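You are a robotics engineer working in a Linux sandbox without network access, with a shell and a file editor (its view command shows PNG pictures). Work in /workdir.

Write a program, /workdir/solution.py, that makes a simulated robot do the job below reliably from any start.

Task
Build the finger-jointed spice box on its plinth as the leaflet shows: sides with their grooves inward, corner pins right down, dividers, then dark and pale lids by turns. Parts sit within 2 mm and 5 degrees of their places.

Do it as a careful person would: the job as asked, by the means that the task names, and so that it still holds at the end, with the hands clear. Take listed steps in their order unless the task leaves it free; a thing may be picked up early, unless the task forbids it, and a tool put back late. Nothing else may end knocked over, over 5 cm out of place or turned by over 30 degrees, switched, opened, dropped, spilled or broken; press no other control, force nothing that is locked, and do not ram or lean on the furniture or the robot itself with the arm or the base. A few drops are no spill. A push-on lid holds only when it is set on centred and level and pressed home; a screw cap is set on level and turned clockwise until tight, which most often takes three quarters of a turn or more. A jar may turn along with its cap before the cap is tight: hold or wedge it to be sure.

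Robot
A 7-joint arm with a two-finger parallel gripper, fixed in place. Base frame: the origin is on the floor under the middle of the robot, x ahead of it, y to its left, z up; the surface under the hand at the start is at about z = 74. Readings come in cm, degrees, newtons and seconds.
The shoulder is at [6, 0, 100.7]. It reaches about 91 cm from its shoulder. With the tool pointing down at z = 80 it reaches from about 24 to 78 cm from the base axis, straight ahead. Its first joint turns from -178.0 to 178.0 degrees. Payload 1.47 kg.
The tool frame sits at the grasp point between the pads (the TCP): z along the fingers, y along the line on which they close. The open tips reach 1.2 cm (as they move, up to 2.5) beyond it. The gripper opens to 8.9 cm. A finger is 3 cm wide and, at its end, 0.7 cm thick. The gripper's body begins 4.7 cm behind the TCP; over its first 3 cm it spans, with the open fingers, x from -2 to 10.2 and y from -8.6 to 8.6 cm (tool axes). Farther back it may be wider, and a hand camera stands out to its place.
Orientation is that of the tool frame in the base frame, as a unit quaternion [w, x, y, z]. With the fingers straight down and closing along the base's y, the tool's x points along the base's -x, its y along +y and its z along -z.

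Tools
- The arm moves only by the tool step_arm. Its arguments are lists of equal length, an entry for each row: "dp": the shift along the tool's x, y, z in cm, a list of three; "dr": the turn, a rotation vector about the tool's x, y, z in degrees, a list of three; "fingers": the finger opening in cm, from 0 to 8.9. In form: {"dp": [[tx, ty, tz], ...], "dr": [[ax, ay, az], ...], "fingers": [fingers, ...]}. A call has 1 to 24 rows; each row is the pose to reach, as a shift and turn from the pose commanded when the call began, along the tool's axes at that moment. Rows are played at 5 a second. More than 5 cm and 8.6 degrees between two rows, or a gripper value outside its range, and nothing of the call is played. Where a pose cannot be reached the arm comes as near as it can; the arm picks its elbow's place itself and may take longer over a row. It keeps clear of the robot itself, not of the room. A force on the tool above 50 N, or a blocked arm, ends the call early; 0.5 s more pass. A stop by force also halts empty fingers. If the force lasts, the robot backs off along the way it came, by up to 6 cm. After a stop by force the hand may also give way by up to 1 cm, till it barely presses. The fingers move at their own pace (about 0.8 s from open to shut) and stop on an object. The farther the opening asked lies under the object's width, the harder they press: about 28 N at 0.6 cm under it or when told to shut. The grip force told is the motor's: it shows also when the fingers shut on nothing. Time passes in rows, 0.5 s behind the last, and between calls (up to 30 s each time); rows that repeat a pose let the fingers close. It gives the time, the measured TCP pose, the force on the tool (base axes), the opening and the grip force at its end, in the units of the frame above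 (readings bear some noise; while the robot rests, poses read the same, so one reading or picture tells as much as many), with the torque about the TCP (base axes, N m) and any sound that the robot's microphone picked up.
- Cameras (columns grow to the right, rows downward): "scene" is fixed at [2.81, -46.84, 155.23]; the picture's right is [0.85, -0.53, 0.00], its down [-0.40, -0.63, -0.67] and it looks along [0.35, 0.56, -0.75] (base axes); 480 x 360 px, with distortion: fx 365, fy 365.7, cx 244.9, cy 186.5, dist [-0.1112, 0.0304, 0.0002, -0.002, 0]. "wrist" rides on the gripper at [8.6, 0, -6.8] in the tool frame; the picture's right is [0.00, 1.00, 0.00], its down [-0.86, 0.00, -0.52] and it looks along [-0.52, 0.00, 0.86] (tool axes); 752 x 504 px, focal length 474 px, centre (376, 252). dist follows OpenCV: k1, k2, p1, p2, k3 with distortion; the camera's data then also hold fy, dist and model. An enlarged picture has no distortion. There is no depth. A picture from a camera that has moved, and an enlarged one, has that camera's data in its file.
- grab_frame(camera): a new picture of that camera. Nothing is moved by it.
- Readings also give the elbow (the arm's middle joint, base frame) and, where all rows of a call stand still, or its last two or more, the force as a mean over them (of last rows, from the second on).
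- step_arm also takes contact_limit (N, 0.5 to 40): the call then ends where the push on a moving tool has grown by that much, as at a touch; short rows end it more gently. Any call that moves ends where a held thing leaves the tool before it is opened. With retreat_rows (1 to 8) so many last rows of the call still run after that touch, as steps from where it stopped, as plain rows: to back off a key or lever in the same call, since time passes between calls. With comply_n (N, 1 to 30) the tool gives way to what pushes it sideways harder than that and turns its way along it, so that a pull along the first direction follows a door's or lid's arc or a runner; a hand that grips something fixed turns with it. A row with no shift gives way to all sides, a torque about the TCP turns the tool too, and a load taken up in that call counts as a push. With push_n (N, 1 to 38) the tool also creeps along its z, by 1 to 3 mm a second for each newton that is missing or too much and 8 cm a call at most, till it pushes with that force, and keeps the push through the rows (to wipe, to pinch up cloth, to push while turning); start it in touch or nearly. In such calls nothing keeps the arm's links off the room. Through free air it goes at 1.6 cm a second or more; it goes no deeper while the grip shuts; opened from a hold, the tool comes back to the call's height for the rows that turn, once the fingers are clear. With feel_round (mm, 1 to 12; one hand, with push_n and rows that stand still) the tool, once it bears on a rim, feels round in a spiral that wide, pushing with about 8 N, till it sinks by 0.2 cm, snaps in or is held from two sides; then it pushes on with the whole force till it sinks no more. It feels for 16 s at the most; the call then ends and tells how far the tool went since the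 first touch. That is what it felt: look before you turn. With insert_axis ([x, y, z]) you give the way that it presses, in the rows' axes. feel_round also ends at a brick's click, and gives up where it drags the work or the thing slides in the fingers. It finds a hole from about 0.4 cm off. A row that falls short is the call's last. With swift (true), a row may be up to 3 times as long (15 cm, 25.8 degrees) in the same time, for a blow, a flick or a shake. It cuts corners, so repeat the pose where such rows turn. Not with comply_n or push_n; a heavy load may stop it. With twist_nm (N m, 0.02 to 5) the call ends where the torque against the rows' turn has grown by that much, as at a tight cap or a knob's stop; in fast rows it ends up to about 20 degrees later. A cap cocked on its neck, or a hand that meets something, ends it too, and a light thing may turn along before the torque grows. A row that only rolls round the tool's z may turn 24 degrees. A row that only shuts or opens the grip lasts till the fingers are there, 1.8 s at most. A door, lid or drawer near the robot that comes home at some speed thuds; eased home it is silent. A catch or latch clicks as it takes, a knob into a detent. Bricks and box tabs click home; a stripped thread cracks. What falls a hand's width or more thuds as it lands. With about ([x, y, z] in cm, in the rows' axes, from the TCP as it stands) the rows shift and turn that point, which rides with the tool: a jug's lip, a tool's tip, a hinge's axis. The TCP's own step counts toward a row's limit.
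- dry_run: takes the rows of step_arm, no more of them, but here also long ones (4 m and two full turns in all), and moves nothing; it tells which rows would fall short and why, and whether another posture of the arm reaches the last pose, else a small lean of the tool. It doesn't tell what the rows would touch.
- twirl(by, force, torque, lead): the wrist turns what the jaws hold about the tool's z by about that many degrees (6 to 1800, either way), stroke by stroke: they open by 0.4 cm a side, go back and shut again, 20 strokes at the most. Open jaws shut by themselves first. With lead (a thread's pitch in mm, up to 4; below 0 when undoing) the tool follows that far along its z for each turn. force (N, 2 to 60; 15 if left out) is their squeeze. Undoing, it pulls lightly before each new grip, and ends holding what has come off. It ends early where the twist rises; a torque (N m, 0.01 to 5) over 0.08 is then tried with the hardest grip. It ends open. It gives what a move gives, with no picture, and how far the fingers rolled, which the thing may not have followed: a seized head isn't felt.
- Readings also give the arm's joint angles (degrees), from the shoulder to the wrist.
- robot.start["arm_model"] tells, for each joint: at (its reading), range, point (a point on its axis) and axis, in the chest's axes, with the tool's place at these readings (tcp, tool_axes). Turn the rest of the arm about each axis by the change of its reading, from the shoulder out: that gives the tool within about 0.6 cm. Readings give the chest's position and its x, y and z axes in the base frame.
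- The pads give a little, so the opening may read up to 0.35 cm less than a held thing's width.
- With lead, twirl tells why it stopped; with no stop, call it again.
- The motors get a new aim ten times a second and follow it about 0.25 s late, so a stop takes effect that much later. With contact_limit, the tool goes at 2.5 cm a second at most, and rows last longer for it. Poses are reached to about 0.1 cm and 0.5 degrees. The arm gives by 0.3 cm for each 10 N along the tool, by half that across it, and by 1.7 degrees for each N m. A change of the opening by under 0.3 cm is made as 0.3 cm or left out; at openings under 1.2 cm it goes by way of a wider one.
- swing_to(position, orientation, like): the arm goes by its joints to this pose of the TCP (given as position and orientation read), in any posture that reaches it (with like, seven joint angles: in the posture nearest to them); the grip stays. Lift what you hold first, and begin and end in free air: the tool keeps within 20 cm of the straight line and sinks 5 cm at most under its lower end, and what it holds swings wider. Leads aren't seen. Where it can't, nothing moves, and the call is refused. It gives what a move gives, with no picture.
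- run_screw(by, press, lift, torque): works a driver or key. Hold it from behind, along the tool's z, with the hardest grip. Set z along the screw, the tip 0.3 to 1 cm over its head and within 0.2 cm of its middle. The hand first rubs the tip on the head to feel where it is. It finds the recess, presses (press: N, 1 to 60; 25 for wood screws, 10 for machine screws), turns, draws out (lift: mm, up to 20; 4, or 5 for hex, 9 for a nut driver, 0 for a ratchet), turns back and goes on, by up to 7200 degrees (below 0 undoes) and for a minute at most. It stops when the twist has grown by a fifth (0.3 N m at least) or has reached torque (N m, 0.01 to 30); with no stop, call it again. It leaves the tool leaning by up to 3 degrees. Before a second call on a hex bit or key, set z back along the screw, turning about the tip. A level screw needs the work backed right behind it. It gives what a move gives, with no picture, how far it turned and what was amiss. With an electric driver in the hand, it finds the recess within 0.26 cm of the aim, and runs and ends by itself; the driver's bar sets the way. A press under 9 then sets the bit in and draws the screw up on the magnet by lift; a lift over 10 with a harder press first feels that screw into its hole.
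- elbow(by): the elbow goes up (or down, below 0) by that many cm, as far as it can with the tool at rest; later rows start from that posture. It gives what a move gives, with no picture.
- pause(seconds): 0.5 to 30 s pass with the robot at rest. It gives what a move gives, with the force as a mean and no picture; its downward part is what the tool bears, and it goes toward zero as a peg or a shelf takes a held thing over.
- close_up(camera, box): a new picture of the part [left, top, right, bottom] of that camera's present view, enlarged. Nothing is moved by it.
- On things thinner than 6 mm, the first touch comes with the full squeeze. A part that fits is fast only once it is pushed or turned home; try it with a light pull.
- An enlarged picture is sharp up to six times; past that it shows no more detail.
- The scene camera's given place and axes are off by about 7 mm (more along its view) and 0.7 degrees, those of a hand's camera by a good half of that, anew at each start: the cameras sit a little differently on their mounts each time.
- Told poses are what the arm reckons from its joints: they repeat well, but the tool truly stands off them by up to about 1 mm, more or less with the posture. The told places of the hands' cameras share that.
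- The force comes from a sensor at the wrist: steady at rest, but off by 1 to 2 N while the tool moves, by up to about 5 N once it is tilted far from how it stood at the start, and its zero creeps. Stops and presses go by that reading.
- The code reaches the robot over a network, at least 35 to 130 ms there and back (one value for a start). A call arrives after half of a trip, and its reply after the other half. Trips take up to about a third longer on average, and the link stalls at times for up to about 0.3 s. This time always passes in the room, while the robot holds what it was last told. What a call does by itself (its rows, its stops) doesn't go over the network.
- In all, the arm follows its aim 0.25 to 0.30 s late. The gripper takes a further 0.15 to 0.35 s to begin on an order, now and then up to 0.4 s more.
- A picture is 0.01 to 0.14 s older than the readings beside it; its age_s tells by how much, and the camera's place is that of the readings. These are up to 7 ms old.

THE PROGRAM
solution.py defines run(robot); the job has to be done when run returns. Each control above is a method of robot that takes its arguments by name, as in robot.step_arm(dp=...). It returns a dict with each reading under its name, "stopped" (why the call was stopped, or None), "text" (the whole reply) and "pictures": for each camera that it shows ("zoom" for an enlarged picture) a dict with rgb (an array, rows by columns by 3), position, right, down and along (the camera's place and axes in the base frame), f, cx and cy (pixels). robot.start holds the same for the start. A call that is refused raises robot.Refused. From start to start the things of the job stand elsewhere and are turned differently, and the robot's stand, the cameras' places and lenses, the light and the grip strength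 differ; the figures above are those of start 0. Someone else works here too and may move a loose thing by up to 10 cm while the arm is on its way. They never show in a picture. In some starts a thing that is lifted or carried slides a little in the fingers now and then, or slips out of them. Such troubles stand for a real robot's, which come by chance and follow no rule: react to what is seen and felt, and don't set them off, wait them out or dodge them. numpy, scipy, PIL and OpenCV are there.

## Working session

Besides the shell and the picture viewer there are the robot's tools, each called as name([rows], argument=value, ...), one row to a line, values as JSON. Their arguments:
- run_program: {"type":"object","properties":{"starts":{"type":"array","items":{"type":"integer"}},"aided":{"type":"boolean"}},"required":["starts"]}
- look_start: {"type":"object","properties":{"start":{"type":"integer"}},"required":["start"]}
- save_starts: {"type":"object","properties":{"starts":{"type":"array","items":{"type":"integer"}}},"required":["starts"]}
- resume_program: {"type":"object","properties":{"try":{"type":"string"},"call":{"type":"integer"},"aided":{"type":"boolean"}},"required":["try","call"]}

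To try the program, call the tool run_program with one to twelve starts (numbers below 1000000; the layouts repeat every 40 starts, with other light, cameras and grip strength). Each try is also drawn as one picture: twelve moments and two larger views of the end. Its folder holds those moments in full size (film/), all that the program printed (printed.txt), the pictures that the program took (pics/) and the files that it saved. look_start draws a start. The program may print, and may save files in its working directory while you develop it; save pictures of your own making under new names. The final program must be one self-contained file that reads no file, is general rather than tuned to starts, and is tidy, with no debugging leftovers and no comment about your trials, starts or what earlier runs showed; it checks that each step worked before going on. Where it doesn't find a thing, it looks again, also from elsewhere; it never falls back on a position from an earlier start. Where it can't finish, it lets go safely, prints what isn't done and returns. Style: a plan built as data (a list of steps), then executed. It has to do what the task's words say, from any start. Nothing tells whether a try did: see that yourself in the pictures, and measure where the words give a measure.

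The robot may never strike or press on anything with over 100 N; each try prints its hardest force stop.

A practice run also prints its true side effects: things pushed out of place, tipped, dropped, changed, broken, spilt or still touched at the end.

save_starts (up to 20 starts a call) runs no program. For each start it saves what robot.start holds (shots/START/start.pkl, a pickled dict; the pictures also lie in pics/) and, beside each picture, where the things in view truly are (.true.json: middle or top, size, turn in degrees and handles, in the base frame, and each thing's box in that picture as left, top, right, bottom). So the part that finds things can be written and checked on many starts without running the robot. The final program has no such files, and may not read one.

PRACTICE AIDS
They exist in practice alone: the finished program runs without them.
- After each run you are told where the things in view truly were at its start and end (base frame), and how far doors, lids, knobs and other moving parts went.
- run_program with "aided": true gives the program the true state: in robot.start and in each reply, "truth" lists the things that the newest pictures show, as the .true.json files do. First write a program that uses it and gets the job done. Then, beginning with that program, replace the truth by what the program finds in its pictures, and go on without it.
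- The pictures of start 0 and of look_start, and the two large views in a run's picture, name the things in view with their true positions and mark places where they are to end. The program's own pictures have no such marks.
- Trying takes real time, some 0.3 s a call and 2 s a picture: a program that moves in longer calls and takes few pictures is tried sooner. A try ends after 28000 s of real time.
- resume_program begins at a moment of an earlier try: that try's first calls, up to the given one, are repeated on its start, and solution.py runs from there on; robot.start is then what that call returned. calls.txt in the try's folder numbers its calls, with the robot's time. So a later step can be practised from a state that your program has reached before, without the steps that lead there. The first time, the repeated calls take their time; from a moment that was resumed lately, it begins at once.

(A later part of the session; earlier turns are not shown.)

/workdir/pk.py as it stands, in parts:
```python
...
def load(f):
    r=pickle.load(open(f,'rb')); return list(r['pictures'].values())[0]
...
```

View /workdir/runs/037_start86/film.png

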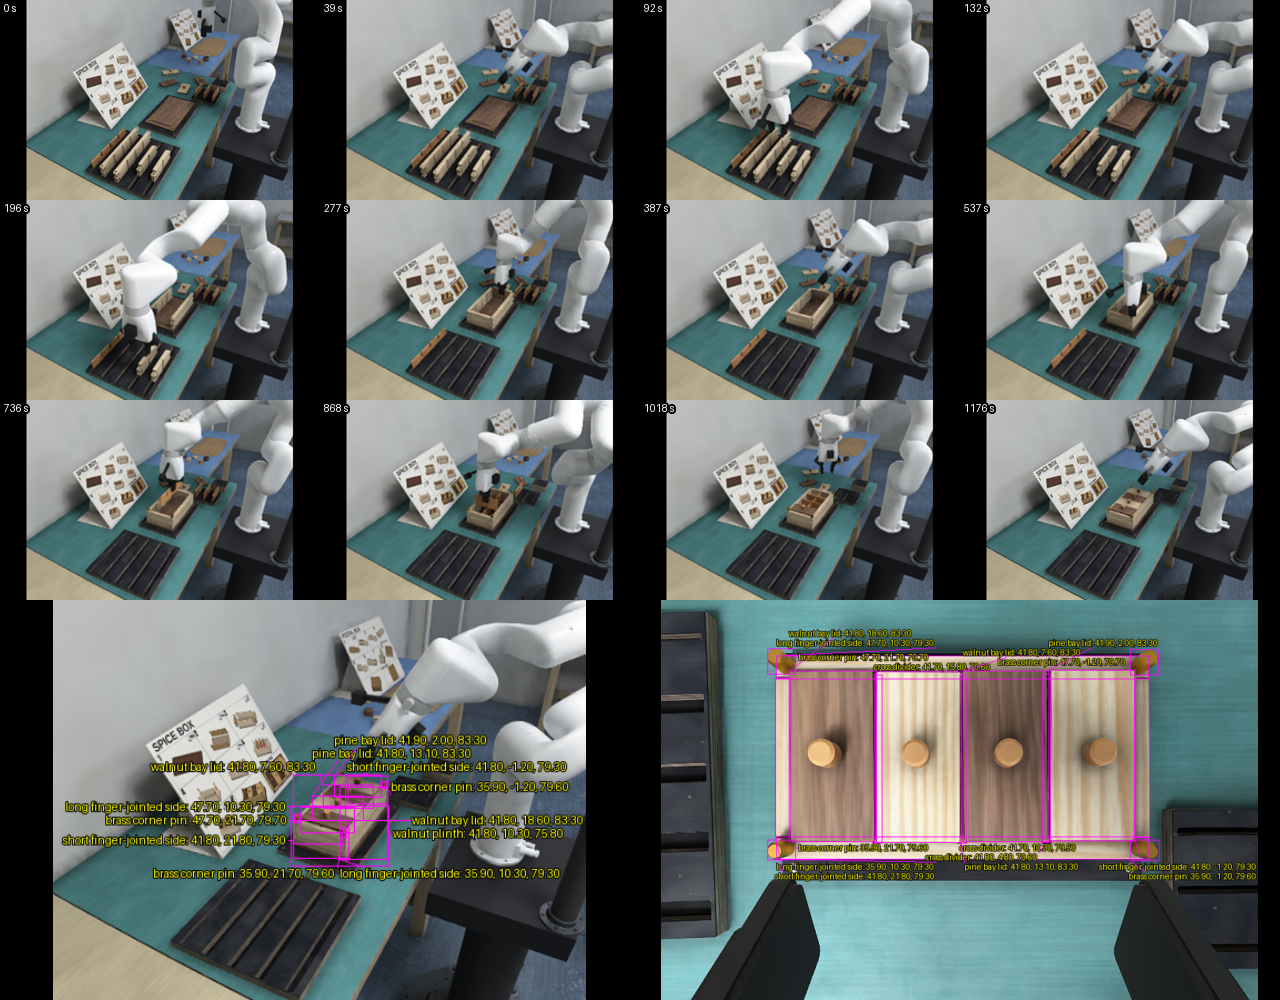

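```bash
cd /workdir; cat > chk.py <<'E'
import numpy as np,sys
# start: plinth x y yaw | L.. S.. C.. P.. D(dark) W(pale), each x y z yaw
def check(line):
    head,*items=line.split(';'); s,px,py,pyaw=head.split(); p=np.array([float(px),float(py)]); a=np.radians(float(pyaw)+180)
    R=np.array([[np.cos(a),-np.sin(a)],[np.sin(a),np.cos(a)]])
    T={'L':[(0,-5.9,79.3,0),(0,5.9,79.3,180)],'S':[(11.45,0,79.3,90),(-11.45,0,79.3,-90)],'C':[(x,0,79.55,90) for x in(-5.5,0,5.5)],
       'P':[(x,y,79.65,0) for x in(-11.45,11.45) for y in(-5.9,5.9)],'D':[(8.25,0,83.3,90),(-2.75,0,83.3,90)],'W':[(2.75,0,83.3,90),(-8.25,0,83.3,90)]}
    worst=(0,''); wa=0; n={}
    for it in items:
        k,x,y,z,yaw=it.split(); q=R.T@(np.array([float(x),float(y)])-p); q=np.append(q,float(z))
        t=min(T[k],key=lambda t:np.linalg.norm(q-t[:3])); d=np.linalg.norm(q-t[:3]); worst=max(worst,(round(d,2),k)); n[k]=n.get(k,0)+1
        e=float(yaw)-np.degrees(a)-t[3]; m=360 if k in 'LS' else 180
        if k!='P': wa=max(wa,abs((e+m/2)%m-m/2))
    print(s,'worst cm',worst,'worst deg',round(wa,1),n)
for l in sys.stdin:
    if l.strip(): check(l.strip())
E
python3 chk.py <<'E'
86 41.8 10.3 -90;L 47.7 10.3 79.3 90;S 41.8 -1.2 79.3 0;L 35.9 10.3 79.3 -90;S 41.8 21.8 79.3 -180;C 41.7 10.3 79.5 0;C 41.7 15.8 79.6 0;C 41.8 4.8 79.6 0;P 47.7 21.7 79.7 0;P 47.7 -1.2 79.7 0;P 35.9 21.7 79.6 0;P 35.9 -1.2 79.6 0;D 41.8 7.6 83.3 -179;W 41.8 13.1 83.3 0;D 41.8 18.6 83.3 -179;W 41.9 2.0 83.3 180
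87 46.8 5.3 -90;L 52.7 5.4 79.3 90;S 46.9 -6.2 79.3 0;L 40.9 5.3 79.3 -90;S 46.8 16.8 79.3 -180;C 46.8 5.3 79.5 0;C 46.8 10.8 79.5 0;P 52.7 16.8 79.7 0;P 52.7 -6.1 79.6 0;P 40.9 16.7 79.6 0;P 41.0 -6.2 79.6 0;D 46.8 2.5 83.3 0;W 46.8 8.1 83.3 0;D 46.8 13.6 83.3 0;W 46.8 -2.9 83.3 180
88 46.8 10.3 -90;L 52.7 10.2 79.3 90;S 46.8 -1.2 79.3 0;L 40.9 10.2 79.3 -90;S 46.8 21.7 79.3 180;C 46.8 10.3 79.6 0;C 46.7 15.8 79.5 0;C 46.8 4.7 79.5 0;P 40.9 -1.2 79.6 0;P 40.9 21.7 79.6 0;P 52.7 -1.2 79.6 0;P 52.7 21.7 79.6 0;D 46.8 7.5 83.3 180;W 46.8 13.0 83.3 0;D 46.8 18.5 83.3 -1;W 46.8 2.0 83.3 180
89 51.8 20.3 -90;L 57.7 20.4 79.3 90;S 51.8 8.8 79.3 0;L 45.9 20.3 79.3 -90;S 51.8 31.8 79.3 -180;C 51.7 20.3 79.6 0;C 51.8 14.9 79.5 0;P 57.7 31.8 79.7 0;P 57.7 8.9 79.7 0;P 45.9 8.8 79.6 0;P 45.9 31.8 79.6 0;D 51.8 17.6 83.3 -1;W 51.8 12.1 83.3 -1;D 51.7 28.6 83.3 -180;W 51.8 23.1 83.3 -180
90 25.8 47.4 -45;L 30.1 51.6 79.3 135;S 17.7 55.5 79.3 -135;L 21.6 43.3 79.3 -45;S 33.9 39.3 79.3 45;C 25.8 47.4 79.6 45;C 21.9 51.3 79.6 45;C 29.7 43.5 79.5 45;P 29.8 35.2 79.7 0;P 13.6 51.4 79.7 0;P 21.9 59.7 79.6 0;P 38.1 43.5 79.6 0;D 20.0 53.3 83.3 -136;W 23.9 49.4 83.3 -136;D 27.8 45.5 83.3 44;W 31.7 41.6 83.3 45
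91 46.8 30.3 -90;L 52.7 30.3 79.3 90;S 46.8 41.8 79.3 -180;L 40.9 30.3 79.3 -90;S 46.8 18.8 79.3 0;C 46.8 30.3 79.5 -180;C 46.8 35.8 79.5 -180;C 46.8 24.8 79.5 -180;P 41.0 18.8 79.7 0;P 52.7 18.8 79.6 0;P 40.8 41.7 79.7 0;P 52.7 41.8 79.7 0;D 46.8 27.6 83.3 -180;W 46.8 33.0 83.3 0;D 46.8 38.6 83.3 179;W 46.8 22.1 83.3 1
92 32.9 40.3 -45;L 37.1 44.6 79.3 135;S 41.1 32.2 79.3 45;L 28.7 36.2 79.3 -45;S 24.8 48.5 79.3 -135;C 32.9 40.4 79.6 45;C 29.0 44.2 79.5 45;C 36.8 36.5 79.5 45;P 36.9 28.1 79.6 0;P 45.2 36.4 79.6 0;P 29.0 52.6 79.6 0;P 20.6 44.3 79.7 0;D 27.1 46.3 83.3 -135;W 31.0 42.3 83.3 44;D 34.8 38.5 83.3 -136;W 38.8 34.5 83.3 -135
93 32.9 47.4 -45;L 37.1 51.7 79.3 135;S 41.0 39.4 79.3 45;L 28.7 43.3 79.3 -45;S 24.8 55.6 79.3 -135;C 32.9 47.5 79.6 45;C 28.9 51.3 79.5 45;P 36.8 35.2 79.7 0;P 45.2 43.5 79.6 0;P 20.6 51.4 79.7 0;P 29.0 59.7 79.7 0;D 34.8 45.5 83.3 45;W 30.9 49.4 83.3 44;D 27.0 53.4 83.3 -135;W 38.7 41.6 83.3 -135
94 46.8 15.3 -90;L 52.7 15.2 79.3 90;S 46.9 3.8 79.3 0;L 40.9 15.2 79.3 -90;S 46.8 26.7 79.3 180;C 46.8 15.2 79.5 0;C 46.7 20.7 79.5 0;C 46.8 9.7 79.5 0;P 52.7 26.7 79.6 0;P 40.9 26.7 79.6 0;P 52.7 3.8 79.6 0;P 40.9 3.7 79.7 0;D 46.8 12.5 83.3 -179;W 46.7 18.0 83.3 0;D 46.7 23.5 83.3 -1;W 46.8 7.0 83.3 0
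95 41.8 10.3 -90;L 47.7 10.3 79.3 90;S 41.7 -1.2 79.3 0;L 35.9 10.3 79.3 -90;S 41.8 21.7 79.3 -180;C 41.8 10.3 79.5 0;C 41.7 15.8 79.5 0;C 41.8 4.8 79.5 0;P 35.9 -1.2 79.7 0;P 47.7 -1.1 79.6 0;P 35.9 21.7 79.6 0;P 47.7 21.8 79.6 0;D 41.9 7.6 83.3 0;W 41.8 13.0 83.3 0;D 41.9 18.5 83.3 -180;W 41.8 2.1 83.3 0
97 29.4 43.9 -45;L 33.6 48.0 79.3 135;S 37.5 35.7 79.3 45;L 25.2 39.6 79.3 -45;S 21.3 51.9 79.3 -135;C 29.4 43.8 79.5 45;C 25.5 47.7 79.6 45;C 33.2 39.9 79.6 45;P 33.3 31.5 79.7 0;P 41.7 39.9 79.7 0;P 17.1 47.8 79.6 0;P 25.5 56.1 79.6 0;D 31.3 41.9 83.3 -136;W 27.4 45.7 83.3 45;D 23.6 49.7 83.3 -136;W 35.2 38.0 83.3 45
98 46.8 15.3 -90;L 52.8 15.3 79.3 90;S 46.8 26.8 79.3 -180;L 40.9 15.3 79.3 -90;S 46.9 3.8 79.3 0;C 46.8 15.3 79.5 0;C 46.8 20.8 79.6 0;C 46.8 9.8 79.5 0;P 41.0 3.9 79.7 0;P 40.9 26.8 79.6 0;P 52.8 3.9 79.7 0;P 52.7 26.8 79.7 0;D 46.8 23.6 83.3 0;W 46.9 7.1 83.3 0;D 46.9 12.6 83.3 0;W 46.8 18.1 83.3 180
E
ls runs/037_start91/pics | tail -60 | tr '\n' ' '; tail -5 runs/037_start91/calls.txt
```

```text
86 worst cm (np.float64(0.11), 'W') worst deg 1.0 {'L': 2, 'S': 2, 'C': 3, 'P': 4, 'D': 2, 'W': 2}
87 worst cm (np.float64(0.12), 'P') worst deg 0 {'L': 2, 'S': 2, 'C': 2, 'P': 4, 'D': 2, 'W': 2}
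88 worst cm (np.float64(0.11), 'C') worst deg 1.0 {'L': 2, 'S': 2, 'C': 3, 'P': 4, 'D': 2, 'W': 2}
89 worst cm (np.float64(0.11), 'D') worst deg 1.0 {'L': 2, 'S': 2, 'C': 2, 'P': 4, 'D': 2, 'W': 2}
90 worst cm (np.float64(0.13), 'L') worst deg 1.0 {'L': 2, 'S': 2, 'C': 3, 'P': 4, 'D': 2, 'W': 2}
91 worst cm (np.float64(0.12), 'P') worst deg 1.0 {'L': 2, 'S': 2, 'C': 3, 'P': 4, 'D': 2, 'W': 2}
92 worst cm (np.float64(0.17), 'D') worst deg 1.0 {'L': 2, 'S': 2, 'C': 3, 'P': 4, 'D': 2, 'W': 2}
93 worst cm (np.float64(0.18), 'D') worst deg 1.0 {'L': 2, 'S': 2, 'C': 2, 'P': 4, 'D': 2, 'W': 2}
94 worst cm (np.float64(0.16), 'P') worst deg 1.0 {'L': 2, 'S': 2, 'C': 3, 'P': 4, 'D': 2, 'W': 2}
95 worst cm (np.float64(0.11), 'S') worst deg 0 {'L': 2, 'S': 2, 'C': 3, 'P': 4, 'D': 2, 'W': 2}
97 worst cm (np.float64(0.15), 'W') worst deg 1.0 {'L': 2, 'S': 2, 'C': 3, 'P': 4, 'D': 2, 'W': 2}
98 worst cm (np.float64(0.12), 'P') worst deg 0 {'L': 2, 'S': 2, 'C': 3, 'P': 4, 'D': 2, 'W': 2}
417_wrist.json 417_wrist.png 422_wrist.json 422_wrist.png 426_wrist.json 426_wrist.png 430_wrist.json 430_wrist.png 452_wrist.json 452_wrist.png 456_wrist.json 456_wrist.png 460_wrist.json 460_wrist.png 464_wrist.json 464_wrist.png 469_wrist.json 469_wrist.png 490_wrist.json 490_wrist.png 495_wrist.json 495_wrist.png 499_wrist.json 499_wrist.png 503_wrist.json 503_wrist.png 507_wrist.json 507_wrist.png 522_wrist.json 522_wrist.png 526_wrist.json 526_wrist.png 530_wrist.json 530_wrist.png 534_wrist.json 534_wrist.png 538_wrist.json 538_wrist.png 553_wrist.json 553_wrist.png 558_wrist.json 558_wrist.png 562_wrist.json 562_wrist.png 567_wrist.json 567_wrist.png 571_wrist.json 571_wrist.png 585_wrist.json 585_wrist.png 590_wrist.json 590_wrist.png 594_wrist.json 594_wrist.png 598_wrist.json 598_wrist.png 602_wrist.json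 602_wrist.png 616_wrist.json 616_wrist.png 558 977.1 s step_arm
559 979.1 s step_arm
560 980.6 s swing_to
561 981.8 s step_arm
562 981.9 s grab_frame
```

```bash
cd /workdir; cat > t58.py <<'E'
import glob,json,sys,numpy as np
from PIL import Image,ImageDraw
ims=[]
for d in sorted(glob.glob(f'runs/{sys.argv[1]}_start*')):
    fs=sorted(glob.glob(d+'/pics/*_wrist.json'),key=lambda f:int(f.split('/')[-1].split('_')[0]))
    P=[np.array(json.load(open(f))['position']) for f in fs]
    tops=[f for f,p in zip(fs,P) if np.linalg.norm(p-P[-1])<.3]
    A=[np.asarray(Image.open(f[:-4]+'png').convert('RGB')).astype(float) for f in tops]
    # the last top view in which the left bay is still open
    k=len(A)-1
    box=lambda a:a[150:230,190:270]
    while np.abs(box(A[k])-box(A[-1])).mean()<12: k-=1
    im=Image.open(tops[k][:-4]+'png').convert('RGB').crop((110,40,650,370)).resize((480,293)); ImageDraw.Draw(im).text((3,3),d[5:],fill='yellow'); ims.append(im)
M=Image.new('RGB',(480*3,293*((len(ims)+2)//3)))
for k,i in enumerate(ims): M.paste(i,((k%3)*480,(k//3)*293))
M.save('pics/a.png')
E
python3 t58.py 037
```

```text
(no output)
```

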